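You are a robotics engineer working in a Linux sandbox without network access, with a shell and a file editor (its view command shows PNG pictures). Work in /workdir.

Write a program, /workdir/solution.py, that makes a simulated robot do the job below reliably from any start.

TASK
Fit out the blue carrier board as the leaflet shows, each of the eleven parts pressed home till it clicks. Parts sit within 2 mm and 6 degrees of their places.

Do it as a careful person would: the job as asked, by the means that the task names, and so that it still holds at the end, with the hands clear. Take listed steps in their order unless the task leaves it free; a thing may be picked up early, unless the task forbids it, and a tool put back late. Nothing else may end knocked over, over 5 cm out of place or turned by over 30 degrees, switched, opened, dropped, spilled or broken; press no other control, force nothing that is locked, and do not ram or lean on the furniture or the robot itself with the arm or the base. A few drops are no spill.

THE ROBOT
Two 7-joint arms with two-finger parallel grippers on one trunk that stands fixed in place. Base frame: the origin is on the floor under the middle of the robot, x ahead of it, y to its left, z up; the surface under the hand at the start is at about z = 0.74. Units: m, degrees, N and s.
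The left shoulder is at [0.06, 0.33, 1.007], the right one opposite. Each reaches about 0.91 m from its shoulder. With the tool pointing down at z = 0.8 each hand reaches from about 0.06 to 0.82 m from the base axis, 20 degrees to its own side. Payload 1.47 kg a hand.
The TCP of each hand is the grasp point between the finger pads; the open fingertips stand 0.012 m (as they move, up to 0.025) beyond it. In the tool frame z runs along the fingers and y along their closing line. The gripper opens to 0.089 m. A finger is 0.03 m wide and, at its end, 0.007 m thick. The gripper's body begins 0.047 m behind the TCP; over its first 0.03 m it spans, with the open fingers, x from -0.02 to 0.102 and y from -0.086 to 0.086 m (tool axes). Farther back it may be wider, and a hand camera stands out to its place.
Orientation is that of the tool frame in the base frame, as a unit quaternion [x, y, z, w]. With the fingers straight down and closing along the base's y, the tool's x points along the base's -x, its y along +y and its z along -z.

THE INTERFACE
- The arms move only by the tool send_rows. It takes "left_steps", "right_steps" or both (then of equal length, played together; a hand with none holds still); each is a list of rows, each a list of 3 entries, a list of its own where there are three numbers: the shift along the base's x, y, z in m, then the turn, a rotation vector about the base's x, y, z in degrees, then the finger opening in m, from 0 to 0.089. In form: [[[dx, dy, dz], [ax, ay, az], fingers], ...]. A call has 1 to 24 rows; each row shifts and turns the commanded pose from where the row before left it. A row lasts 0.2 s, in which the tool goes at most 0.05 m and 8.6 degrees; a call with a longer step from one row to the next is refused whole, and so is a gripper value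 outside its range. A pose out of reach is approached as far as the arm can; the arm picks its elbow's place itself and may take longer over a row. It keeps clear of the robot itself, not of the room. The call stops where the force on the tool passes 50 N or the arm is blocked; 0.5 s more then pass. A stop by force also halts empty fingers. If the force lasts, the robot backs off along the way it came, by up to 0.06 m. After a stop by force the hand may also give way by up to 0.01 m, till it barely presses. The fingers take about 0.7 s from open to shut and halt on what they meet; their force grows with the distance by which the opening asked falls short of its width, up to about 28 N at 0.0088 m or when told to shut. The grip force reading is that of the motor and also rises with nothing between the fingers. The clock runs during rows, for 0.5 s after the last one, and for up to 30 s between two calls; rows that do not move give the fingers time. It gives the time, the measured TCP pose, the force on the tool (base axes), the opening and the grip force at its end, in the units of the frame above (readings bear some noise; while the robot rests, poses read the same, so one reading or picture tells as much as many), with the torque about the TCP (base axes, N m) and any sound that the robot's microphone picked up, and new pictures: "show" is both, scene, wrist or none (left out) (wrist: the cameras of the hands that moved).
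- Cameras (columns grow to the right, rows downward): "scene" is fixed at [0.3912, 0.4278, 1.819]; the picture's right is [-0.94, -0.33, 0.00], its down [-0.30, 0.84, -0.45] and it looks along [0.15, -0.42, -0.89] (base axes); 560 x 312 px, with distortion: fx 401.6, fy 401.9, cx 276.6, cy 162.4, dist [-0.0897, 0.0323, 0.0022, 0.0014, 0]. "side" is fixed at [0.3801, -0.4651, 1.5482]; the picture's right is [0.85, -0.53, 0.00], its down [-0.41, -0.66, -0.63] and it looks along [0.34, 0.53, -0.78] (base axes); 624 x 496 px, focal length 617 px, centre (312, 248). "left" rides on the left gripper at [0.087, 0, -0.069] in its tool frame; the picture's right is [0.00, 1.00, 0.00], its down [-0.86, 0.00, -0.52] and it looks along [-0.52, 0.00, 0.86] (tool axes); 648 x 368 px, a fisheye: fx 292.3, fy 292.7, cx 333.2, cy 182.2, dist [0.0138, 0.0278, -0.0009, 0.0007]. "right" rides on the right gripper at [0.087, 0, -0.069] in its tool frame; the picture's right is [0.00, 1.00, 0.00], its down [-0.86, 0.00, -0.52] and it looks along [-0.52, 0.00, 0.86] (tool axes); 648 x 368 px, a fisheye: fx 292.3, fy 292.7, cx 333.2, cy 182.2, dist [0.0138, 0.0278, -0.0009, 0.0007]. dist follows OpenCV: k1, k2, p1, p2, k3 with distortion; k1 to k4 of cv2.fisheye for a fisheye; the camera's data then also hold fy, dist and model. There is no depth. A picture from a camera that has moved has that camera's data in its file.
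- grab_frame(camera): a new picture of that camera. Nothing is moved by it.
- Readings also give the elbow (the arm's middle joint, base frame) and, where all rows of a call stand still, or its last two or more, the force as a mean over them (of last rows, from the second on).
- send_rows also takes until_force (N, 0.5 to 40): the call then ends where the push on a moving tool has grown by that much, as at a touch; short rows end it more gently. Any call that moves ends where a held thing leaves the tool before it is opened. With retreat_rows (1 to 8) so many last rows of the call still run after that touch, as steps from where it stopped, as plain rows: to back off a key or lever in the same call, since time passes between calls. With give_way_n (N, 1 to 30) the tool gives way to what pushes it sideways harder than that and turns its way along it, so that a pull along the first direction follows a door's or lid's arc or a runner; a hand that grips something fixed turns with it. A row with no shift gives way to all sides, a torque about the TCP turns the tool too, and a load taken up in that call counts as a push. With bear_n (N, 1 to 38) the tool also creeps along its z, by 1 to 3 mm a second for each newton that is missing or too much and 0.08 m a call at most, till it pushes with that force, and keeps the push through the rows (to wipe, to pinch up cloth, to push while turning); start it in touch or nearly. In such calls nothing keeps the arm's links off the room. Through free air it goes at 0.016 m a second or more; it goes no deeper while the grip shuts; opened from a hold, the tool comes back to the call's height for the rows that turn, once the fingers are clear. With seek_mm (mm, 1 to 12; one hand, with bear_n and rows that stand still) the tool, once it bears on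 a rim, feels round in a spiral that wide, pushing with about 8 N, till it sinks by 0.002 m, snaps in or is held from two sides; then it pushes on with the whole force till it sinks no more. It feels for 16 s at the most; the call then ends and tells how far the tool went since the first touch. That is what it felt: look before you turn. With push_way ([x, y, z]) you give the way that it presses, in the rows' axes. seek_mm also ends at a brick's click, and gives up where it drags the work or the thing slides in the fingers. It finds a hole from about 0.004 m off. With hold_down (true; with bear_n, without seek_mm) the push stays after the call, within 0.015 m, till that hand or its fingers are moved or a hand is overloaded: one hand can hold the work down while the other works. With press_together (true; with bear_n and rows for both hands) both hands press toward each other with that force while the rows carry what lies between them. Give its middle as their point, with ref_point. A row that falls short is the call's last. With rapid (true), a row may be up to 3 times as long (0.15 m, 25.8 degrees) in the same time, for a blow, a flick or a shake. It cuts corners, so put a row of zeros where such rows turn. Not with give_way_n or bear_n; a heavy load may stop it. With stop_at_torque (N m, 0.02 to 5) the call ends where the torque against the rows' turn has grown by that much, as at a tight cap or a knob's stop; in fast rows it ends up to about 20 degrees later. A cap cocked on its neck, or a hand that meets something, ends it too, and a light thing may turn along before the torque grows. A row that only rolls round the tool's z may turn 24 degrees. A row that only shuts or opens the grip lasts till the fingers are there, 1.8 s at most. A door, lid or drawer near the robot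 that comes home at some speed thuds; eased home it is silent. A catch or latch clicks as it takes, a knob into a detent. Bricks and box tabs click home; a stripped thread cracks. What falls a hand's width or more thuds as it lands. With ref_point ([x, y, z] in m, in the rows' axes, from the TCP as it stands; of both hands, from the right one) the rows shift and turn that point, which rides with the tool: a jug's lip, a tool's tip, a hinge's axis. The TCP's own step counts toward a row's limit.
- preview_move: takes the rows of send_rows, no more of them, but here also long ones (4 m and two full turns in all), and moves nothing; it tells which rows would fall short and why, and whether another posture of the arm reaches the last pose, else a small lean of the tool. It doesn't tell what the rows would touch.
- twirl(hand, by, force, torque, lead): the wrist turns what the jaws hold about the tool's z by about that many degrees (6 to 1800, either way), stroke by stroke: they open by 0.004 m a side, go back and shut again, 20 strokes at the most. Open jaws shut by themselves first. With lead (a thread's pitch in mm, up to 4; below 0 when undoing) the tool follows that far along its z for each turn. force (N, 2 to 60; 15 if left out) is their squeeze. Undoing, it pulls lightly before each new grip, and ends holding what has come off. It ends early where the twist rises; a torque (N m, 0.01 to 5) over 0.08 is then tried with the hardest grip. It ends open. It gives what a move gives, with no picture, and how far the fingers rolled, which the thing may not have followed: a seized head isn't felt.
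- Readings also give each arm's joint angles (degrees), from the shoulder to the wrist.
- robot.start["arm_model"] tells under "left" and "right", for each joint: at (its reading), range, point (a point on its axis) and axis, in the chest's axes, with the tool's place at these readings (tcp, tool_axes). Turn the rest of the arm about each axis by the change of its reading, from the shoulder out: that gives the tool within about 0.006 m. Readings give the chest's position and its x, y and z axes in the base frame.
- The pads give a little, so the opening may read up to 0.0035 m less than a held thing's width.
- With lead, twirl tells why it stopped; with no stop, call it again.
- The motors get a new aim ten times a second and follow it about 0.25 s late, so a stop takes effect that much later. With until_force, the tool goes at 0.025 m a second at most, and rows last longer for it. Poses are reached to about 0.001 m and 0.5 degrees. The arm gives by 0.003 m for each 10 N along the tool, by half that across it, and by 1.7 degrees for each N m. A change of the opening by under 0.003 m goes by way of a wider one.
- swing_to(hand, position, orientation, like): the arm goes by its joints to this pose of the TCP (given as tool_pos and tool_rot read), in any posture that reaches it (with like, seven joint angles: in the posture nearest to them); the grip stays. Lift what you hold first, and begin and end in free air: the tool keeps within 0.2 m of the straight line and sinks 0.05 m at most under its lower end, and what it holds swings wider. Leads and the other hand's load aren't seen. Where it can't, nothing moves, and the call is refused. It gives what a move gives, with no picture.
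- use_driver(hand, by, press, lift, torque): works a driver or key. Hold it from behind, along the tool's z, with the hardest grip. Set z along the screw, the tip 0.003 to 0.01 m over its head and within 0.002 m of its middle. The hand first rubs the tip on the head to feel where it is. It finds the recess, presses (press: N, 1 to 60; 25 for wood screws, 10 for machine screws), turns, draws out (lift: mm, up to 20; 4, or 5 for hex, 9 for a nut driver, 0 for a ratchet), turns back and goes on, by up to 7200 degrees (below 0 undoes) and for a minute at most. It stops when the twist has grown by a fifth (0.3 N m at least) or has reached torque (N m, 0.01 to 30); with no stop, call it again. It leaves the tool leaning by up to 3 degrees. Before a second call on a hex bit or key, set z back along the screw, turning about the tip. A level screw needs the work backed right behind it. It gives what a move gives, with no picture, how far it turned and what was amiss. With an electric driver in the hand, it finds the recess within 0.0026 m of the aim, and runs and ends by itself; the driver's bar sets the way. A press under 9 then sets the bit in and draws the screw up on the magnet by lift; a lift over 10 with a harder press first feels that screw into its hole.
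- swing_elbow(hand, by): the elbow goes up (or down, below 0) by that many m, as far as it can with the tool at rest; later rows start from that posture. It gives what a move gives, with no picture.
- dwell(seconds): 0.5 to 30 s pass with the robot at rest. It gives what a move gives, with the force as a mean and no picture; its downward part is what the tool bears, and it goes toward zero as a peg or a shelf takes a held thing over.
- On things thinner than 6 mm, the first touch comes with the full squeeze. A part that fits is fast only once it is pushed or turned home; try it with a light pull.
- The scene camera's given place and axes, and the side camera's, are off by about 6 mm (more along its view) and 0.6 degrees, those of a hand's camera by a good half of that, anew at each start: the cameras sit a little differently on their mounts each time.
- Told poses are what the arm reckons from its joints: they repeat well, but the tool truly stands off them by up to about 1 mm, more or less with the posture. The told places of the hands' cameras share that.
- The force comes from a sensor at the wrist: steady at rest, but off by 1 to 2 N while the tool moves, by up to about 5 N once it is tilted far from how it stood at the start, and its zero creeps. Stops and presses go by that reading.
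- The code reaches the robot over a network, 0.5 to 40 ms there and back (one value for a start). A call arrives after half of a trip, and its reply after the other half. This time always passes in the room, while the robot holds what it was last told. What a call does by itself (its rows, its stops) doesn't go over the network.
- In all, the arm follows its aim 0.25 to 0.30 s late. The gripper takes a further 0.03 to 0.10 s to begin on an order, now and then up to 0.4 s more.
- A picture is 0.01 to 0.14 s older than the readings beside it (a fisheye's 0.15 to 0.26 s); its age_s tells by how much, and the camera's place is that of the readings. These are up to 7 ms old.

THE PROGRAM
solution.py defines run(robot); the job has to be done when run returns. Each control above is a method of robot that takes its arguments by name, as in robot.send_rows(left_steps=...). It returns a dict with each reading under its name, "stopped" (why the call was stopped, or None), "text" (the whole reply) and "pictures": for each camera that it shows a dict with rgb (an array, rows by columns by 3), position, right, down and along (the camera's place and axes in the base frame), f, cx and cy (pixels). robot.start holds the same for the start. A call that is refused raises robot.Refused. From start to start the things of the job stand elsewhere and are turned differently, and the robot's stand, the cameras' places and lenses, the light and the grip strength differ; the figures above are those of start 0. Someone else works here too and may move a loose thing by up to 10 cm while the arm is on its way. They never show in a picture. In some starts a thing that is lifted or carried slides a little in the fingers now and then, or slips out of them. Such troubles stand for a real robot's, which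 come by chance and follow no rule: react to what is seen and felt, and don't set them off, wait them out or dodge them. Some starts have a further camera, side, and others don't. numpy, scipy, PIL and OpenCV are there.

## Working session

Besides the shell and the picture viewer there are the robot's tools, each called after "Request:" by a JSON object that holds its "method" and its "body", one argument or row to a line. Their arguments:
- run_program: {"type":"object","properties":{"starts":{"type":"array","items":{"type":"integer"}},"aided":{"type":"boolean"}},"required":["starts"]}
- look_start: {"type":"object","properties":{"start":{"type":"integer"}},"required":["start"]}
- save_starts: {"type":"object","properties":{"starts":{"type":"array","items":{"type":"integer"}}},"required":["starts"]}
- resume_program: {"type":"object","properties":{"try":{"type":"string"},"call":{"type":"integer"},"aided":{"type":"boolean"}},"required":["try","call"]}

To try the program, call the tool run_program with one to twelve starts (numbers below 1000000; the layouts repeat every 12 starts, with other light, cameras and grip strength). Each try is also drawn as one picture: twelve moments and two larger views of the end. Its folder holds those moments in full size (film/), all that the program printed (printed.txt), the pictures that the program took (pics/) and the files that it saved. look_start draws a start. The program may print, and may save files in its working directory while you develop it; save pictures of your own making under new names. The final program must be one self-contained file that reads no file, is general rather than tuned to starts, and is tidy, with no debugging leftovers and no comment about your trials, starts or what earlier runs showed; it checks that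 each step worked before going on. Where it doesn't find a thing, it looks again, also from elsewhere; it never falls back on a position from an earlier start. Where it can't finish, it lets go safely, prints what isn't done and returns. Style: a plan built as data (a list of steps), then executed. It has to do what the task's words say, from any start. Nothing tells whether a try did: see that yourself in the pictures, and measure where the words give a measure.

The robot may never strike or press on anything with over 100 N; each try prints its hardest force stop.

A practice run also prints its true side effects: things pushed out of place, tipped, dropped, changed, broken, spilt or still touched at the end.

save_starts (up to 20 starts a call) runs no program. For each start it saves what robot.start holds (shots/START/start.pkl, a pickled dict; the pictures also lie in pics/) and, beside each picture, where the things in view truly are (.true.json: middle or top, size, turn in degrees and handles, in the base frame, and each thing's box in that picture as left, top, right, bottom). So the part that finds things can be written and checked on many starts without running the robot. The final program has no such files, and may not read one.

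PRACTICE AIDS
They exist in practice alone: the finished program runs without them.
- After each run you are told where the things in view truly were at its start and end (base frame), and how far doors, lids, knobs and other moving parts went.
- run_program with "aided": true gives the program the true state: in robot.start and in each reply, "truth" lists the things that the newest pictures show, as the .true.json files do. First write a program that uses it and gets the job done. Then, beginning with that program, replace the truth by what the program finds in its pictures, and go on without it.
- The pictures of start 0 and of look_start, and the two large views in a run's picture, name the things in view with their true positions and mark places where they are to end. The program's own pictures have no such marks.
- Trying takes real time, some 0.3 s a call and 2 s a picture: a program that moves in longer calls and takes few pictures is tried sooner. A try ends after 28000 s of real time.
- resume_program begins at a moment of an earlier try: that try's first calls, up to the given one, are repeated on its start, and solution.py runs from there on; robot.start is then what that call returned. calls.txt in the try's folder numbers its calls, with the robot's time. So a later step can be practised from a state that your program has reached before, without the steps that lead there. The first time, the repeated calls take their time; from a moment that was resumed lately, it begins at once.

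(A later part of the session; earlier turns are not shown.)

```bash
cd /workdir && ls && cat build.sh && cat src/10_geometry.py src/20_models.py
```

```text
__pycache__
ba0.pkl
ba0.py
build.sh
cal8.pkl
cal8b.pkl
crops.py
dev.py
dev_tail.py
exp_survey.py
fit1.py
g0.py
lib0.py
pics
runs
s0.py
shots
solution.py
src
start0
v
#!/bin/bash
# build.sh [extra files]: src + extras -> solution.py
cd /workdir; cat src/*.py "$@" > solution.py; python3 -m py_compile solution.py && wc -l solution.py
"""Fits out the carrier board: finds the eleven parts, stands up those that lie, and presses each home."""
import itertools
from dataclasses import dataclass, field

import cv2
import numpy as np
from scipy import ndimage
from scipy.spatial.transform import Rotation

MM = 0.001
DEG = np.pi / 180
EX, EY, EZ = np.eye(3)


class Trouble(Exception):
    """A step did not work out as it should."""


# ---------------------------------------------------------------- poses (4 x 4 matrices)

def spin(axis, angle):
    """The matrix of a turn about a unit axis, in radians."""
    x, y, z = axis
    cross = np.array([[0, -z, y], [z, 0, -x], [-y, x, 0]])
    return np.eye(3) + np.sin(angle) * cross + (1 - np.cos(angle)) * cross @ cross


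def pose(place=(0, 0, 0), axes=None):
    T = np.eye(4)
    T[:3, 3] = place
    if axes is not None:
        T[:3, :3] = axes
    return T


def turned(axis, degrees):
    return pose(axes=spin(axis, degrees * DEG))


def inverse(T):
    return pose(-T[:3, :3].T @ T[:3, 3], T[:3, :3].T)


def carry(T, points):
    return points @ T[:3, :3].T + T[:3, 3]


def shifted(T, by):
    """The pose moved along the base axes."""
    return pose(T[:3, 3] + by, T[:3, :3])


def twist(v):
    """The pose given by a shift and a rotation vector."""
    angle = np.linalg.norm(v[3:])
    return pose(v[:3], spin(v[3:] / angle, angle) if angle > 1e-12 else None)


def nudged(T, v):
    """The pose shifted and turned about its own origin, along the outer axes."""
    return pose(T[:3, 3] + v[:3], twist(v)[:3, :3] @ T[:3, :3])


def difference(A, B):
    """The shift and rotation vector that nudge pose A into pose B."""
    return np.r_[B[:3, 3] - A[:3, 3], Rotation.from_matrix(B[:3, :3] @ A[:3, :3].T).as_rotvec()]


def gap(A, B):
    """How far two poses are apart, in m and degrees."""
    v = difference(A, B)
    return np.linalg.norm(v[:3]), np.linalg.norm(v[3:]) / DEG


def unit(v):
    return v / (np.linalg.norm(v, axis=-1, keepdims=True) + 1e-12)


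def spread(shift_mm, turn_deg):
    """Standard deviations of a pose."""
    return np.r_[np.ones(3) * shift_mm * MM, np.ones(3) * turn_deg * DEG]


# ---------------------------------------------------------------- shapes

COLOURS = {
    "table": (190, 190, 190), "pcb": (60, 90, 150), "black": (45, 43, 42), "chip": (75, 72, 68),
    "cream": (235, 228, 200), "white": (235, 235, 235), "steel": (165, 165, 168), "mirror": (190, 190, 190),
    "red": (175, 45, 40), "yellow": (205, 165, 40), "green": (55, 130, 65), "orange": (215, 100, 40),
    "blue": (55, 110, 195), "purple": (130, 65, 155), "grey": (150, 148, 150), "gold": (190, 150, 60),
    "copper": (160, 85, 45), "wood": (215, 165, 105), "card": (45, 105, 55), "fins": (50, 80, 130),
    "finger": (35, 34, 33), "unknown": (128, 128, 128),
}
PAINT = {name: index for index, name in enumerate(COLOURS)}
SHADES = np.log((np.array(list(COLOURS.values())) + 12) / 202.0)


def box(x, y, z, colour):
    """A box in mm; x and y are each a (from, to) pair or a width about zero."""
    x, y = [(-a / 2, a / 2) if np.isscalar(a) else a for a in (x, y)]
    return (x[0], y[0], z[0]), (x[1], y[1], z[1]), colour


def about(middle, width):
    return middle - width / 2, middle + width / 2


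class Shape:
    """Coloured boxes, with sample points on their edges and faces."""

    def __init__(self, boxes, step=1.5):
        self.low = np.array([b[0] for b in boxes]) * MM
        self.high = np.array([b[1] for b in boxes]) * MM
        self.paint = np.array([PAINT[b[2]] for b in boxes])
        self.bounds = np.array([self.low.min(0), self.high.max(0)])
        self.middle = self.bounds.mean(0)
        self.corners = np.array([c for a, b in zip(self.low, self.high) for c in itertools.product(*zip(a, b))])
        if step:
            self.edges, self.ways = self._sample_edges(step * MM)
            self.faces = self._sample_faces(2 * step * MM)

    @staticmethod
    def _ticks(a, b, step):
        count = max(1, round((b - a) / step))
        return a + (np.arange(count) + 0.5) * (b - a) / count

    def _sample_edges(self, step):
        points, ways = [], []
        for low, high in zip(self.low, self.high):
            for axis in np.flatnonzero(high - low > step):
                spans = list(zip(low, high))
                spans[axis] = self._ticks(low[axis], high[axis], step)
                new = list(itertools.product(*spans))
                points += new
                ways += [np.eye(3)[axis]] * len(new)
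        return np.array(points), np.array(ways)

    def _sample_faces(self, step):
        points = []
        for low, high in zip(self.low, self.high):
            for axis in range(3):
                spans = [self._ticks(a, b, step) for a, b in zip(low, high)]
                spans[axis] = (low[axis], high[axis])
                points += itertools.product(*spans)
        return np.array(points)

    def hit(self, eye, rays):
        """Distance, paint and face axis where unit rays first meet the shape."""
        scale = 1 / np.where(np.abs(rays) < 1e-9, 1e-9, rays)
        entry, near, far = [], -np.inf, np.inf
        for axis in range(3):
            a = np.outer(scale[:, axis], self.low[:, axis] - eye[axis])
            b = np.outer(scale[:, axis], self.high[:, axis] - eye[axis])
            entry.append(np.minimum(a, b))
            near, far = np.maximum(near, entry[-1]), np.minimum(far, np.maximum(a, b))
        near[(near > far) | (near < 0)] = np.inf
        rows, first = np.arange(len(rays)), near.argmin(1)
        return near[rows, first], self.paint[first], np.argmax([e[rows, first] for e in entry], 0)

    def clearance(self, points):
        """The distance of each point from the shape; below zero inside it."""
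        out = np.maximum(self.low - points[:, None], points[:, None] - self.high)
        return (np.linalg.norm(np.maximum(out, 0), axis=2) + np.minimum(out.max(2), 0)).min(1)


def trace(scene, eye, points):
    """Distance, paint and a face tag of what is seen toward each point; a scene lists (shape, pose)."""
    rays = unit(points - eye)
    depth = np.full(len(rays), np.inf)
    paint, tag = np.full(len(rays), PAINT["table"]), np.full(len(rays), -1)
    for index, (shape, T) in enumerate(scene):
        to_middle = carry(T, shape.middle) - eye
        radius = np.linalg.norm(shape.bounds[1] - shape.middle)
        near = np.flatnonzero(to_middle @ to_middle - (rays @ to_middle) ** 2 < radius ** 2)
        if len(near):
            distance, colour, axis = shape.hit(carry(inverse(T), eye), rays[near] @ T[:3, :3])
            first = distance < depth[near]
            near = near[first]
            depth[near], paint[near], tag[near] = distance[first], colour[first], (index * 3 + axis)[first]
    return depth, paint, tag


# ---------------------------------------------------------------- the hand

CAMERA = pose((0.087, 0, -0.069), np.array([[0, 1, 0], [-0.8562, 0, -0.5166], [-0.5166, 0, 0.8562]]).T)
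DOWN = np.diag([-1.0, 1.0, -1.0])


def tip_length(opening):
    """How far the fingertips stand beyond the TCP; they swing on an arc."""
    return np.sqrt(0.0544 ** 2 - (opening / 2 - 0.009) ** 2) - 0.029


def finger_boxes(opening):
    tip, half = tip_length(opening) / MM, opening / 2 / MM
    boxes = []
    for sign in (-1, 1):
        def span(a, b):
            return sorted((sign * (half + a), sign * (half + b)))
        boxes += [box(28.4, span(0, 1.5), (tip - 37.6, tip), "finger"),
                  box(30, span(1.5, 7.7), (tip - 38, tip), "finger"),
                  box(19, span(7.7, 12.8), (tip - 38, tip - 8), "finger"),
                  box(32, span(1, 20), (tip - 56, tip - 37), "unknown"),
                  box(32, span(-8, 42), (tip - 80, tip - 49), "unknown")]
    return boxes


def board_boxes():
    boxes = [box(229, 171, (-1.6, 0), "pcb")]
    for y in (60, 20, -20, -60):
        boxes += [box(about(70, 72), about(y, 9.4), (0, 9), "black"), box(about(-8, 12.4), about(y, 12.4), (0, 0.05), "chip")]
    boxes += [box(about(-84, 45.2), about(60, 9.8), (0, 9.5), "cream"), box(about(-92, 24), about(20, 17), (0, 10.3), "black"),
              box(about(-92, 21.8), about(-20, 8), (0, 10.3), "black"), box(about(-92, 21.8), about(-60, 8), (0, 10.3), "black"),
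              box(about(-47, 23.2), about(-20, 8.6), (0, 8.4), "cream"), box(about(-47, 13.7), about(-60, 7.4), (0, 9.4), "steel"),
              box(about(-50, 23.8), about(26, 23.8), (0, 1.5), "mirror"),
              box((-67.5, -65.2), about(26, 35), (0, 3.5), "black"), box((-34.8, -32.5), about(26, 35), (0, 3.5), "black"),
              box(about(-50, 35), (8.5, 10.8), (0, 3.5), "black"), box(about(-50, 35), (41.2, 43.5), (0, 3.5), "black"),
              box(229, (85.5, 91.4), (-20, 0.2), "steel"), box(229, (-91.4, -85.5), (-20, 0.2), "steel"),
              box(229, (91, 103), (-20, -18), "steel"), box(229, (-103, -91), (-20, -18), "steel")]
    return boxes
```

```bash
cd /workdir && cat src/30_vision.py src/40_arm.py
```

```text
# ---------------------------------------------------------------- pictures

class View:
    """A picture from a hand camera, with the pose of the camera and the gripper in front of it."""

    def __init__(self, picture, side, opening, mounts):
        u, _, v = np.linalg.svd(np.column_stack([picture["right"], picture["down"], picture["along"]]))
        self.told = pose(picture["position"], u @ v)
        self.tool = self.told @ inverse(CAMERA)
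        self.side, self.opening, self.mounts = side, opening, mounts
        self.offset = np.zeros(6)
        self.focal = np.array([picture["f"], picture["fy"]])
        self.centre = np.array([picture["cx"], picture["cy"]])
        self.bend = np.array(picture["dist"])
        self.image = cv2.GaussianBlur(picture["rgb"].astype(np.float32), (0, 0), 0.6)
        self.white = self._table_colour()
        self.scene = []

    def _table_colour(self):
        """The commonest pale colour in the picture."""
        pixels = self.image[::3, ::3].reshape(-1, 3)
        pixels = pixels[(pixels.max(1) < 250) & (pixels.min(1) > 50)]
        hue = np.log(pixels[:, [0, 2]] / pixels[:, 1:2])
        count, a, b = np.histogram2d(*hue.T, bins=35, range=[(-0.25, 0.4), (-0.4, 0.25)])
        i, j = np.unravel_index(ndimage.gaussian_filter(count, 1).argmax(), count.shape)
        return np.median(pixels[np.abs(hue - [a[i:i + 2].mean(), b[j:j + 2].mean()]).max(1) < 0.05], 0)

    @property
    def camera(self):
        return nudged(self.told, self.offset) @ twist(self.mounts[self.side])

    @property
    def eye(self):
        return self.camera[:3, 3]

    def _distorted(self, angle):
        return angle * np.polyval(np.r_[self.bend[::-1], 1], angle ** 2)

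    def pixels(self, local):
        """The pixels of points given in the camera's own axes."""
        across = np.hypot(local[..., 0], local[..., 1]) + 1e-12
        scale = self._distorted(np.arctan2(across, local[..., 2])) / across
        return local[..., :2] * scale[..., None] * self.focal + self.centre

    def project(self, points):
        return self.pixels(carry(inverse(self.camera), points))

    def inside(self, pixels, margin=3):
        size = np.array(self.image.shape[1::-1])
        return (((pixels > margin) & (pixels < size - 1 - margin)).all(-1)
                & (np.linalg.norm(pixels - self.centre, axis=-1) < 325 - margin))

    def sample(self, pixels):
        """The colours at a two-dimensional array of pixels."""
        pixels = pixels.astype(np.float32)
        return cv2.remap(self.image, pixels[..., 0], pixels[..., 1], cv2.INTER_CUBIC, borderMode=cv2.BORDER_REPLICATE)

    def shades(self, colours):
        """Colours as logarithms against the table's."""
        return np.log((np.maximum(colours, 0) * (190 / self.white) + 12) / 202)


class Outline:
    """The edges of a shape that a view should show, and the picture's edges next to them."""

    def __init__(self, view, shape, T, scene):
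        self.view = view
        eye, scene = view.eye, [(shape, T)] + scene
        points = carry(T, shape.edges)
        keep = np.flatnonzero(view.inside(view.project(points)))
        distance = np.linalg.norm(points - eye, axis=1)
        keep = keep[trace(scene, eye, points[keep])[0] > distance[keep] - 0.1 * MM]
        ways = shape.ways[keep] @ T[:3, :3].T
        across = np.cross(unit(points[keep] - eye), ways)
        side = unit(across) * distance[keep, None] * 0.7 / view.focal[0]
        _, paint_a, tag_a = trace(scene, eye, points[keep] + side)
        _, paint_b, tag_b = trace(scene, eye, points[keep] - side)
        real = (((paint_a != paint_b) | (tag_a != tag_b)) & (np.linalg.norm(across, axis=1) > 0.25)
                & (paint_a != PAINT["unknown"]) & (paint_b != PAINT["unknown"]))
        self.points, self.ways = shape.edges[keep[real]], shape.ways[keep[real]]
        self.sides = side[real] @ T[:3, :3]
        self.paints = np.column_stack([paint_a, paint_b])[real]
        self.crease = self.paints[:, 0] == self.paints[:, 1]
        step = SHADES[self.paints[:, 0]] - SHADES[self.paints[:, 1]]
        shading = np.where((self.paints == PAINT["mirror"]).any(1), 1.5, 0.55)[:, None]
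        self.contrasts = unit(np.array([step + shading, step - shading]))

    def place(self, local):
        """Pixels, tangents and normals of the edge points, given the shape's pose in the camera."""
        at = self.view.pixels(carry(local, self.points))
        along = unit(self.view.pixels(carry(local, self.points + self.ways * 0.1 * MM)) - at)
        side = self.view.pixels(carry(local, self.points + self.sides)) - at
        return at, along, unit(side - along * (side * along).sum(1, keepdims=True))

    def measure(self, local, reach):
        """Looks along each normal for the best edge of the right colours within reach pixels."""
        at, along, self.normals = self.place(local)
        steps = np.arange(-reach - 1.5, reach + 1.6, 0.5)
        line = at[:, None] + steps[:, None] * self.normals[:, None]
        colours = np.mean([self.view.sample(line + k * along[:, None]) for k in (-1.5, -0.5, 0.5, 1.5)], 0)
        slope = (colours[:, 4:] - colours[:, :-4]) / self.view.white
        strength = np.einsum("nsc,knc->kns", slope, self.contrasts).max(0).clip(0)
        level = (colours[:, 4:] + colours[:, :-4]).mean(2) / self.view.white.mean() / 2
        relative = strength / (level.clip(0) + 0.15)
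        steps = steps[3:-3]
        peak = (strength[:, 1:-1] >= strength[:, :-2]) & (strength[:, 1:-1] > strength[:, 2:])
        merit = peak * relative[:, 1:-1] / (relative[:, 1:-1] + 0.3) * np.exp(-(steps / reach) ** 2)
        rows, best = np.arange(len(at)), merit.argmax(1)
        a, b, c = (strength[rows, best + k] for k in range(3))
        offset = steps[best] + (0.25 * (a - c) / np.minimum(a - 2 * b + c, -1e-9)).clip(-0.25, 0.25)
        self.found = at + offset[:, None] * self.normals
        sharp = (peak[rows, best] * relative[rows, best + 1]) ** 2
        self.weights = sharp / (sharp + 0.12 ** 2) * np.where(self.crease, 0.4, 1.0)

    def misfit(self, local):
        return ((self.view.pixels(carry(local, self.points)) - self.found) * self.normals).sum(1)

    def support(self, local):
        """How many of the edge points lie on an edge in the picture, and how many should."""
        if not len(self.points):
            return np.zeros(2)
        self.measure(local, 2.0)
        return np.array([self.weights @ np.exp(-(self.misfit(local) / 0.9) ** 2),
                         np.where(self.crease, 0.4, 1.0).sum()])


def adjust(outlines, locate, values, deviations, reaches):
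    """Fits parameters, with a prior about zero, so that the outlines lie on the pictures' edges.

    locate(values) gives, for each outline, the pose of its shape in its camera.
    """
    values = values.copy()
    for reach in reaches:
        poses = locate(values)
        used = [i for i, outline in enumerate(outlines) if len(outline.points) > 3]
        if not used:
            break
        for i in used:
            outlines[i].measure(poses[i], reach)

        def misfits(at):
            return np.concatenate([outlines[i].misfit(at[i]) for i in used])

        errors = misfits(poses)
        slopes = np.column_stack([(misfits(locate(values + 1e-6 * e)) - errors) / 1e-6 for e in np.eye(len(values))])
        trust = np.concatenate([outlines[i].weights * min(1.0, 150 / len(outlines[i].points)) for i in used])
        change = np.zeros(len(values))
        for _ in range(4):
            weights = trust / (1 + ((errors + slopes @ change) / (0.2 + 0.2 * reach)) ** 2) / (0.6 + 0.2 * reach) ** 2
            normal = slopes.T @ (slopes * weights[:, None]) + np.diag(deviations ** -2.0)
            change = -np.linalg.solve(normal, slopes.T @ (weights * errors) + values / deviations ** 2)
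        values += change
    return values


# ---------------------------------------------------------------- the arms

class Linkage:
    """Forward and closed-form inverse kinematics of one arm, whose joints turn about z and y in turn."""

    def __init__(self, start, side):
        model = start["arm_model"][side]
        self.limits = np.radians(model["range"])
        T, points, axes = pose(start["chest position"]), [], []
        for point, axis, angle in zip(np.array(model["point"]), unit(np.array(model["axis"])), np.radians(model["at"])):
            points.append(carry(T, point))
            axes.append(T[:3, :3] @ axis)
            T = T @ pose(point, spin(axis, -angle)) @ pose(-point)
        tool = T @ pose(model["tcp"], np.array(model["tool_axes"]).T)
        self.signs = np.round(np.sum(axes, 1))
        self.shoulder, self.rest = points[0], np.round(tool[:3, :3])
        self.upper, self.fore, self.hand = (v * [1, 0, 1] for v in (
            points[3] - points[0], points[4] - points[3], tool[:3, 3] - points[4]))
        self.span = np.linalg.norm(self.upper) + np.linalg.norm(self.fore)

    def tool(self, joints):
        R, place = np.eye(3), self.shoulder
        for index, angle in enumerate(joints * self.signs):
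            R = R @ spin(EY if index % 2 else EZ, angle)
            place = place + R @ {2: self.upper, 3: self.fore, 5: self.hand}.get(index, np.zeros(3))
        return pose(place, R @ self.rest)

    def postures(self, T, slack=0.006):
        """Joint angles that reach the pose with some slack, and how awkward each set is."""
        def turns(axes, *angles):
            return Rotation.from_euler(axes, np.column_stack(angles)).as_matrix()

        def pitch(v):
            return np.arctan2(v[..., 0], v[..., 2])

        roll = np.tile(np.arange(-168, 169, 3) * DEG, 2)
        flipped = np.arange(len(roll)) >= len(roll) // 2
        wrist_axes = T[:3, :3] @ self.rest.T @ turns("Z", -roll)
        reach = T[:3, 3] - wrist_axes @ self.hand - self.shoulder
        length = np.linalg.norm(reach, axis=1)
        upper, fore = np.linalg.norm(self.upper), np.linalg.norm(self.fore)
        elbow = (np.arccos(((length ** 2 - upper ** 2 - fore ** 2) / (2 * upper * fore)).clip(-1, 1))
                 + pitch(self.upper) - pitch(self.fore))
        in_fore = turns("Y", -elbow) @ self.upper + self.fore
        in_wrist = np.einsum("nij,ni->nj", wrist_axes, reach)
        sine = -in_wrist[:, 1] / in_fore[:, 0]
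        forearm = np.arcsin(sine.clip(-1, 1))
        forearm = np.where(flipped, np.copysign(np.pi, forearm) - forearm, forearm)
        wrist = np.arctan2(np.cos(forearm) * in_fore[:, 0], in_fore[:, 2]) - pitch(in_wrist)
        wrist = (wrist + np.pi) % (2 * np.pi) - np.pi
        R = wrist_axes @ turns("YZY", -wrist, -forearm, -elbow)
        first = np.column_stack([np.arctan2(R[:, 1, 2], R[:, 0, 2]), np.arccos(R[:, 2, 2].clip(-1, 1)),
                                 np.arctan2(R[:, 2, 1], -R[:, 2, 0])])
        back = np.abs(first[:, 2]) > np.pi / 2
        first[back] = first[back] * [1, -1, 1] - np.copysign(np.pi, first[back]) * [1, 0, 1]
        joints = np.column_stack([first, elbow, forearm, wrist, roll]) * self.signs
        room = np.minimum(joints - self.limits[:, 0], self.limits[:, 1] - joints).min(1)
        good = (length < self.span - slack) & (np.abs(sine) < 1) & (room > 6 * DEG)
        awkward = (0.5 * first[:, 2] ** 2 + 0.3 * forearm ** 2 + 0.3 * (first[:, 0] - np.arctan2(reach[:, 1], reach[:, 0])) ** 2
                   + 5 * (0.45 - room).clip(0) + 20 * (0.03 - (R @ self.upper)[:, 2]).clip(0)
                   + 20 * (-0.12 - reach[:, 2]).clip(0) + 20 * (length - self.span + 0.03).clip(0))
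        return joints[good], awkward[good]

    def posture(self, T, near):
        """The best joint angles for the pose and their cost, or None."""
        joints, awkward = self.postures(T)
        if not len(joints):
            return None
        cost = awkward + 0.15 * np.linalg.norm(joints - near, axis=1)
        return joints[cost.argmin()], cost.min()


def between(A, B, step=0.04, turn=8.0):
    """The poses after A on the straight way to B."""
    length, angle = gap(A, B)
    count = int(max(1, np.ceil(length / step), np.ceil(angle / turn)))
    return [nudged(A, difference(A, B) * k / count) for k in range(1, count + 1)]


class Arm:
    """One arm: what it reads, and its plain moves. Poses are in the board-registered frame."""

    def __init__(self, robot, side, mounts):
        self.robot, self.side, self.mounts = robot, side, mounts
        self.sign = 1 if side == "left" else -1
        self.linkage = Linkage(robot.start, side)
        self.camera_bias, self.bias = np.zeros(6), np.zeros(6)
        self.grip = 0.089
        self.note(robot.start)

    def note(self, reply):
        self.reply = reply
        self.reading = pose(reply[f"{self.side}_tool_pos"], Rotation.from_quat(reply[f"{self.side}_tool_rot"]).as_matrix())
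        self.opening = reply[f"{self.side}_grip_width"]
        self.force = np.array(reply[f"{self.side}_wrist_force"])
        self.joints = np.radians(reply[f"{self.side}_joint angles"])
        return reply

    @property
    def tool(self):
        return nudged(self.reading, self.bias)

    def send(self, rows, **options):
        """Plays rows of shift and turn; returns why they were stopped, if they were."""
        rows = [[v[:3].tolist(), (v[3:] / DEG).tolist(), float(self.grip)] for v in rows]
        for first in range(0, len(rows), 24):
            reply = self.note(self.robot.send_rows(**{f"{self.side}_steps": rows[first:first + 24]}, **options))
            if reply["stopped"]:
                return reply["stopped"]
        return None

    def move(self, *goals, step=0.04, **options):
        path = [self.tool]
        for goal in goals:
            path += between(path[-1], goal, step)
        return self.send([difference(a, b) for a, b in zip(path, path[1:])], **options)

    def shift(self, by, step=0.04, **options):
        return self.move(shifted(self.tool, by), step=step, **options)

    def swing(self, goal, joints):
        goal = nudged(goal, -self.bias)
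        return self.note(self.robot.swing_to(hand=self.side, position=goal[:3, 3].tolist(), like=(joints / DEG).tolist(),
                                             orientation=Rotation.from_matrix(goal[:3, :3]).as_quat().tolist()))["stopped"]

    def fingers(self, opening):
        self.grip = min(opening, 0.089)
        self.send([np.zeros(6)] * 2)

    def rest(self, seconds=0.5):
        self.note(self.robot.dwell(seconds=seconds))

    def look(self):
        self.rest()
        picture = self.robot.grab_frame(camera=self.side)["pictures"][self.side]
        view = View(picture, self.side, self.opening, self.mounts)
        view.offset, view.reading = self.camera_bias.copy(), self.reading
        return view


def aimed(place, yaw=0.0, lean=0.0, toward=EX):
    """A tool pose pointing down, turned by yaw, with its tips leant by so many degrees toward a level direction."""
    return pose(place, spin(np.cross(toward, EZ), lean * DEG) @ spin(EZ, yaw * DEG) @ DOWN)
```

```bash
cd /workdir && cat dev.py dev_tail.py exp_survey.py; cat lib0.py
```

```text
import glob, pickle, sys, time, json
def load(upto='99'):
    return ''.join(open(f).read() for f in sorted(glob.glob('/workdir/src/*.py')) if f.split('/')[-1] < upto)
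exec(compile(load(), 'src', 'exec'))
np.set_printoptions(precision=4, suppress=True, linewidth=170)
def save(n, im): cv2.imwrite(n, np.ascontiguousarray(im[..., ::-1]) if im.ndim == 3 else im)
def grid(ims, n):
    ims = list(ims)
    while len(ims) % n: ims.append(ims[0] * 0)
    return np.vstack([np.hstack(ims[i:i + n]) for i in range(0, len(ims), n)])
def overlay(v, items, centre=None, half=None, size=400, scene=None, gamma=0.75, dots=True):
    """items: (shape,T); crop about a world point with half-size in m"""
    if centre is None: o = np.zeros(2); k = size / 648; sh = (size, int(368 * k))
    else:
        c = v.project(np.array(centre)); h = half / np.linalg.norm(v.eye - centre) * 292; o = c - h; k = size / (2 * h); sh = (size, size)
    im = cv2.warpAffine(v.image, np.array([[k, 0, -k * o[0]], [0, k, -k * o[1]]]), sh, flags=cv2.INTER_CUBIC)
    im = (255 * (im.clip(0, 255) / 255) ** gamma).astype(np.uint8)
    for s, T in items if dots else []:
        ol = Outline(v, s, T, [x for x in (v.scene if scene is None else scene) if x[0] is not s])
        for p in (v.project(carry(T, ol.points)) - o) * k:
            cv2.circle(im, (int(p[0] * 16), int(p[1] * 16)), 16, (0, 255, 255), -1, cv2.LINE_AA, 4)
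    return im
def refit_faces(obs, boxes, step, keyf=None, fixed=(), reach=2.0, prior=0.5):
    """obs: list of (view, T, scene); every distinct (axis, value, group) is one unknown; returns shifts in mm"""
    S = Shape(boxes, step); keys = {}; rows = []; rhs = []; W = []
    for v, T, scene in obs:
        ol = Outline(v, S, T, scene)
        if len(ol.points) < 4: continue
        loc = inverse(v.camera) @ T; ol.measure(loc, reach); e = ol.misfit(loc)
        J = [(ol.misfit(loc @ pose(a * 1e-5)) - e) * 100 for a in np.eye(3)]
        P = ol.points[:, None]
        on = (np.isclose(P, S.low, atol=1e-7) | np.isclose(P, S.high, atol=1e-7)) & (ol.ways[:, None] < .5)
        within = ((P > S.low - 1e-7) & (P < S.high + 1e-7)).all(2)
        bi = ((on.sum(2) == 2) & within).argmax(1)
        for n in range(len(e)):
            r = {}
            for a in range(3):
                if ol.ways[n, a] < .5:
                    k = ('xyz'[a], round(ol.points[n, a] * 1000, 2), keyf(bi[n]) if keyf and a < 2 else '')
                    if k[:2] not in fixed: r[keys.setdefault(k, len(keys))] = J[a][n]
            rows.append(r); rhs.append(e[n]); W.append(ol.weights[n])
    A = np.zeros((len(rows), len(keys)), np.float32)
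    for i, r in enumerate(rows):
        for k, x in r.items(): A[i, k] = x
    e = np.array(rhs); W = np.array(W); x = np.zeros(len(keys))
    for _ in range(8):
        w = W / (1 + ((e + A @ x) / 0.5) ** 2)
        x = -np.linalg.solve(A.T @ (A * w[:, None]) + np.eye(len(x)) / prior ** 2, A.T @ (w * e))
    return {k: (round(k[1] + x[i], 2), int((A[:, i] != 0) @ w)) for k, i in keys.items()}, np.median(np.abs(e + A @ x))
def show_faces(res, mn=8):
    G = {}
    for k, v in sorted(res[0].items(), key=lambda kv: (str(kv[0][2]), kv[0][0], kv[0][1])):
        if v[1] >= mn: G.setdefault((k[2], k[0]), []).append(f'{k[1]:g}>{v[0]:g}')
    for k, v in G.items(): print(k, ' '.join(v))
    print('median residual', res[1])
def calls(run):
    f = open(glob.glob(f'/workdir/runs/{run}*/calls.pkl')[0], 'rb'); out = []
    try:
        while True: out.append(pickle.load(f))
    except (EOFError, pickle.UnpicklingError): return out
def truth(s):
    T = {}
    for f in glob.glob(f'/workdir/shots/{s}/pics/*.true.json'):
        for t in json.load(open(f))['things']: T[t['name']] = t
    return T


# ======================= development hooks
import pickle as _pickle
class Recorder:
    def __init__(s, robot):
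        s._r = robot; s.start = robot.start; s.Refused = robot.Refused; s.n = 0
        s._f = open('calls.pkl', 'wb'); _pickle.dump(('start', {}, robot.start), s._f)
    def __getattr__(s, name):
        def call(**kw):
            try: out = getattr(s._r, name)(**kw)
            except s.Refused as e:
                _pickle.dump((name, kw, str(e)), s._f); print('REFUSED', name, e); raise
            s.n += 1
            _pickle.dump((name, kw, out), s._f); s._f.flush()
            extra = [l for l in out['text'].split('\n') if not l.startswith(('t:', 'left_', 'right_', 'chest', 'taken', 'left joints', 'right joints', '[{')) and l]
            if extra: print(f'   #{s.n} {name}:', ' | '.join(extra)[:330])
            return out
        return call
BOARDS = {0:(0.627,0.004),1:(0.642,-0.04),2:(0.6,-0.01),3:(0.586,0.013),4:(0.59,0.072),5:(0.59,-0.09),6:(0.588,-0.045),7:(0.583,0.012),8:(0.587,-0.039),9:(0.59,-0.04),10:(0.592,-0.04),11:(0.594,-0.037)}
RED = {0:(0.761,0.15),1:(0.78,0.092),2:(0.729,0.15),3:(0.707,0.166),4:(0.72,0.197),5:(0.717,0.053),6:(0.717,0.11),7:(0.694,0.162),8:(0.717,0.103),9:(0.702,0.103),10:(0.709,0.095)}
SURVEY = [(-0.22, 0.13, 0, 0), (0.04, 0.14, 0, 5), (-0.02, 0.03, 90, 0), (0.14, 0.06, 180, 20), (-0.07, 0.19, 270, 0)]
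def run(robot):
    robot = Recorder(robot)
    T = {t['name']: t for t in robot.start['truth']}
    lay = min(RED, key=lambda k: np.hypot(*(np.array(RED[k]) - T['red node module']['centre'][:2])))
    B = np.array(BOARDS[lay])
    mounts = {'left': np.zeros(6), 'right': np.zeros(6)}
    arms = [Arm(robot, s, mounts) for s in ('left', 'right')]
    def go(a, G):
        r = a.linkage.posture(G, a.joints)
        if r is None: print('unreachable', a.side, G[:3, 3]); return False
        t = a.reply['t']; far = np.abs(r[0] - a.joints).max() > 110 * DEG
        a.swing(G, r[0]) if far else a.move(G)
        print(a.side, far, np.round(r[0] / DEG), np.round(a.joints / DEG), np.round(gap(a.tool, G), 4), round(a.reply['t'] - t, 1))
        return True
    go(arms[1], aimed((0.33, -0.36, 0.98), -90))
    for a in arms:
        go(a, aimed((0.45, a.sign * 0.10, 0.95))); a.look()
        for dx, dy, yaw, lean in SURVEY:
            G = aimed((0, 0, 0), a.sign * yaw, lean)
            G = shifted(G, np.r_[B + [dx, a.sign * dy], 0.945] - (G @ CAMERA)[:3, 3])
            if go(a, G): a.look()
        go(a, aimed((0.33, a.sign * 0.36, 0.98), a.sign * 180))
import numpy as np, cv2, pickle, time
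from scipy.spatial.transform import Rotation as Rot
DOWN = np.diag([-1., 1., -1.])
CAM_P = np.array([0.087, 0, -0.069])
CAM_R = np.array([[0, 1, 0], [-0.856, 0, -0.517], [-0.517, 0, 0.856]]).T
def rz(a): return Rot.from_euler('z', a, degrees=True).as_matrix()
def ry(a): return Rot.from_euler('y', a, degrees=True).as_matrix()
def rx(a): return Rot.from_euler('x', a, degrees=True).as_matrix()
class Arm:
    def __init__(s, robot, side):
        s.r = robot; s.side = side; s.upd(robot.start); s.g = 0.089
    def upd(s, o):
        s.o = o
        s.p = np.array(o[s.side + '_tool_pos']); s.R = Rot.from_quat(o[s.side + '_tool_rot']).as_matrix()
    def go(s, p, R=None, g=None, step=0.04, **kw):
        R = s.R if R is None else R
        if g is not None: s.g = g
        d = np.array(p) - s.p; rv = Rot.from_matrix(R @ s.R.T).as_rotvec(degrees=True)
        n = int(max(1, np.ceil(np.linalg.norm(d) / step), np.ceil(np.linalg.norm(rv) / 8)))
        rows = [[(d / n).tolist(), (rv / n).tolist(), s.g]] * n
        for i in range(0, n, 24):
            o = s.r.send_rows(**{s.side + '_steps': rows[i:i + 24]}, **kw)
            s.upd(o)
            if o['stopped']: print('stopped', o['stopped']); break
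        return o
    def cam_to(s, cp, R, **kw):
        return s.go(np.array(cp) - R @ CAM_P, R, **kw)
def rod(a, t):
    K = np.array([[0, -a[2], a[1]], [a[2], 0, -a[0]], [-a[1], a[0], 0]])
    return np.eye(3) + np.sin(t) * K + (1 - np.cos(t)) * K @ K
class Kin:
    def __init__(s, start, side):
        m = start['arm_model'][side]
        s.q0 = np.radians(m['at']); s.lim = np.radians(m['range'])
        c = np.array(start['chest position'])
        s.P = np.array(m['point']) + c; s.A = np.array(m['axis']); s.A /= np.linalg.norm(s.A, axis=1)[:, None]
        s.t = np.array(m['tcp']) + c; s.T = np.array(m['tool_axes']).T
    def fk(s, q):
        R = np.eye(3); t = np.zeros(3); P = []; A = []
        for i in range(7):
            P.append(R @ s.P[i] + t); A.append(R @ s.A[i])
            Q = rod(s.A[i], q[i] - s.q0[i])
            t = t + R @ (s.P[i] - Q @ s.P[i]); R = R @ Q
        return R @ s.t + t, R @ s.T, np.array(P), np.array(A)
    def ik(s, p, R, q, n=60):
        q = q.copy()
        for _ in range(n):
            t, T, P, A = s.fk(q)
            e = np.r_[p - t, 0.2 * Rot.from_matrix(R @ T.T).as_rotvec()]
            if np.linalg.norm(e) < 2e-4: break
            J = np.vstack([np.cross(A, t - P).T, 0.2 * A.T])
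            d = J.T @ np.linalg.solve(J @ J.T + 2e-4 * np.eye(6), e)
            d *= min(1, 0.3 / np.abs(d).max())
            q = np.clip(q + d, s.lim[:, 0] + .03, s.lim[:, 1] - .03)
        return q, np.linalg.norm(e)
class Cam:
    def __init__(s, d):
        s.d = d; s.rgb = d['rgb']; s.p = np.array(d['position'], float)
        M = np.array([d['right'], d['down'], d['along']], float).T
        u, _, v = np.linalg.svd(M); s.R = u @ v
        s.f = np.array([d['f'], d.get('fy', d['f'])]); s.c = np.array([d['cx'], d['cy']])
        s.model = d.get('model'); s.k = d.get('dist')
    def proj(s, X):
        Y = (np.asarray(X, float) - s.p) @ s.R
        if s.model == 'fisheye':
            r = np.hypot(Y[..., 0], Y[..., 1]) + 1e-12; t = np.arctan2(r, Y[..., 2]); t2 = t * t; k = s.k
            d = t * (1 + t2 * (k[0] + t2 * (k[1] + t2 * (k[2] + t2 * k[3]))))
            return Y[..., :2] * (d / r)[..., None] * s.f + s.c
        x = Y[..., :2] / np.maximum(Y[..., 2:], 1e-6)
        if s.model == 'radial':
            k = s.k; r2 = (x ** 2).sum(-1); a, b = x[..., 0], x[..., 1]; g = 1 + r2 * (k[0] + r2 * (k[1] + r2 * k[4]))
            x = np.stack([a * g + 2 * k[2] * a * b + k[3] * (r2 + 2 * a * a), b * g + k[2] * (r2 + 2 * b * b) + 2 * k[3] * a * b], -1)
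        return x * s.f + s.c
    def ray(s, uv):
        x = (np.asarray(uv, float) - s.c) / s.f
        d = np.hypot(x[..., 0], x[..., 1]) + 1e-12; t = d.copy(); k = s.k
        for _ in range(12):
            t2 = t * t; t = t - (t * (1 + t2 * (k[0] + t2 * (k[1] + t2 * (k[2] + t2 * k[3])))) - d) / (1 + t2 * (3 * k[0] + t2 * (5 * k[1] + t2 * (7 * k[2] + 9 * t2 * k[3]))))
        return np.concatenate([x * (np.sin(t) / d)[..., None], np.cos(t)[..., None]], -1) @ s.R.T
    def plane(s, o, ex, ey, w, h):
        X = np.array(o) + np.arange(w)[None, :, None] * np.array(ex) + np.arange(h)[:, None, None] * np.array(ey)
        uv = s.proj(X).astype(np.float32)
        return cv2.remap(s.rgb, uv[..., 0], uv[..., 1], cv2.INTER_CUBIC)
def save(n, im): cv2.imwrite(n, np.ascontiguousarray(im[..., ::-1]) if im.ndim == 3 else im)
def solve(k, p, R, q0, tries=8):
    rs = np.random.RandomState(0); best = None
    sg = 1 if k.P[0][1] < 0 else -1
    for i in range(tries):
        q = q0 if i == 0 else np.radians([sg * (30 + 25 * rs.randn()), 20, sg * 20 * rs.randn(), 90, 0, 70, rs.uniform(-170, 170)])
        q, e = k.ik(np.array(p), R, q)
        if e < 1e-3:
            P = k.fk(q)[2]
            c = np.abs(q - q0).sum() + 10 * max(0, 1.05 - P[3][2]) + abs(q[4]) + abs(q[2])
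            if best is None or c < best[0]: best = (c, q)
            if i == 0: break
    return None if best is None else best[1]
def quat(R): return Rot.from_matrix(R).as_quat().tolist()
```

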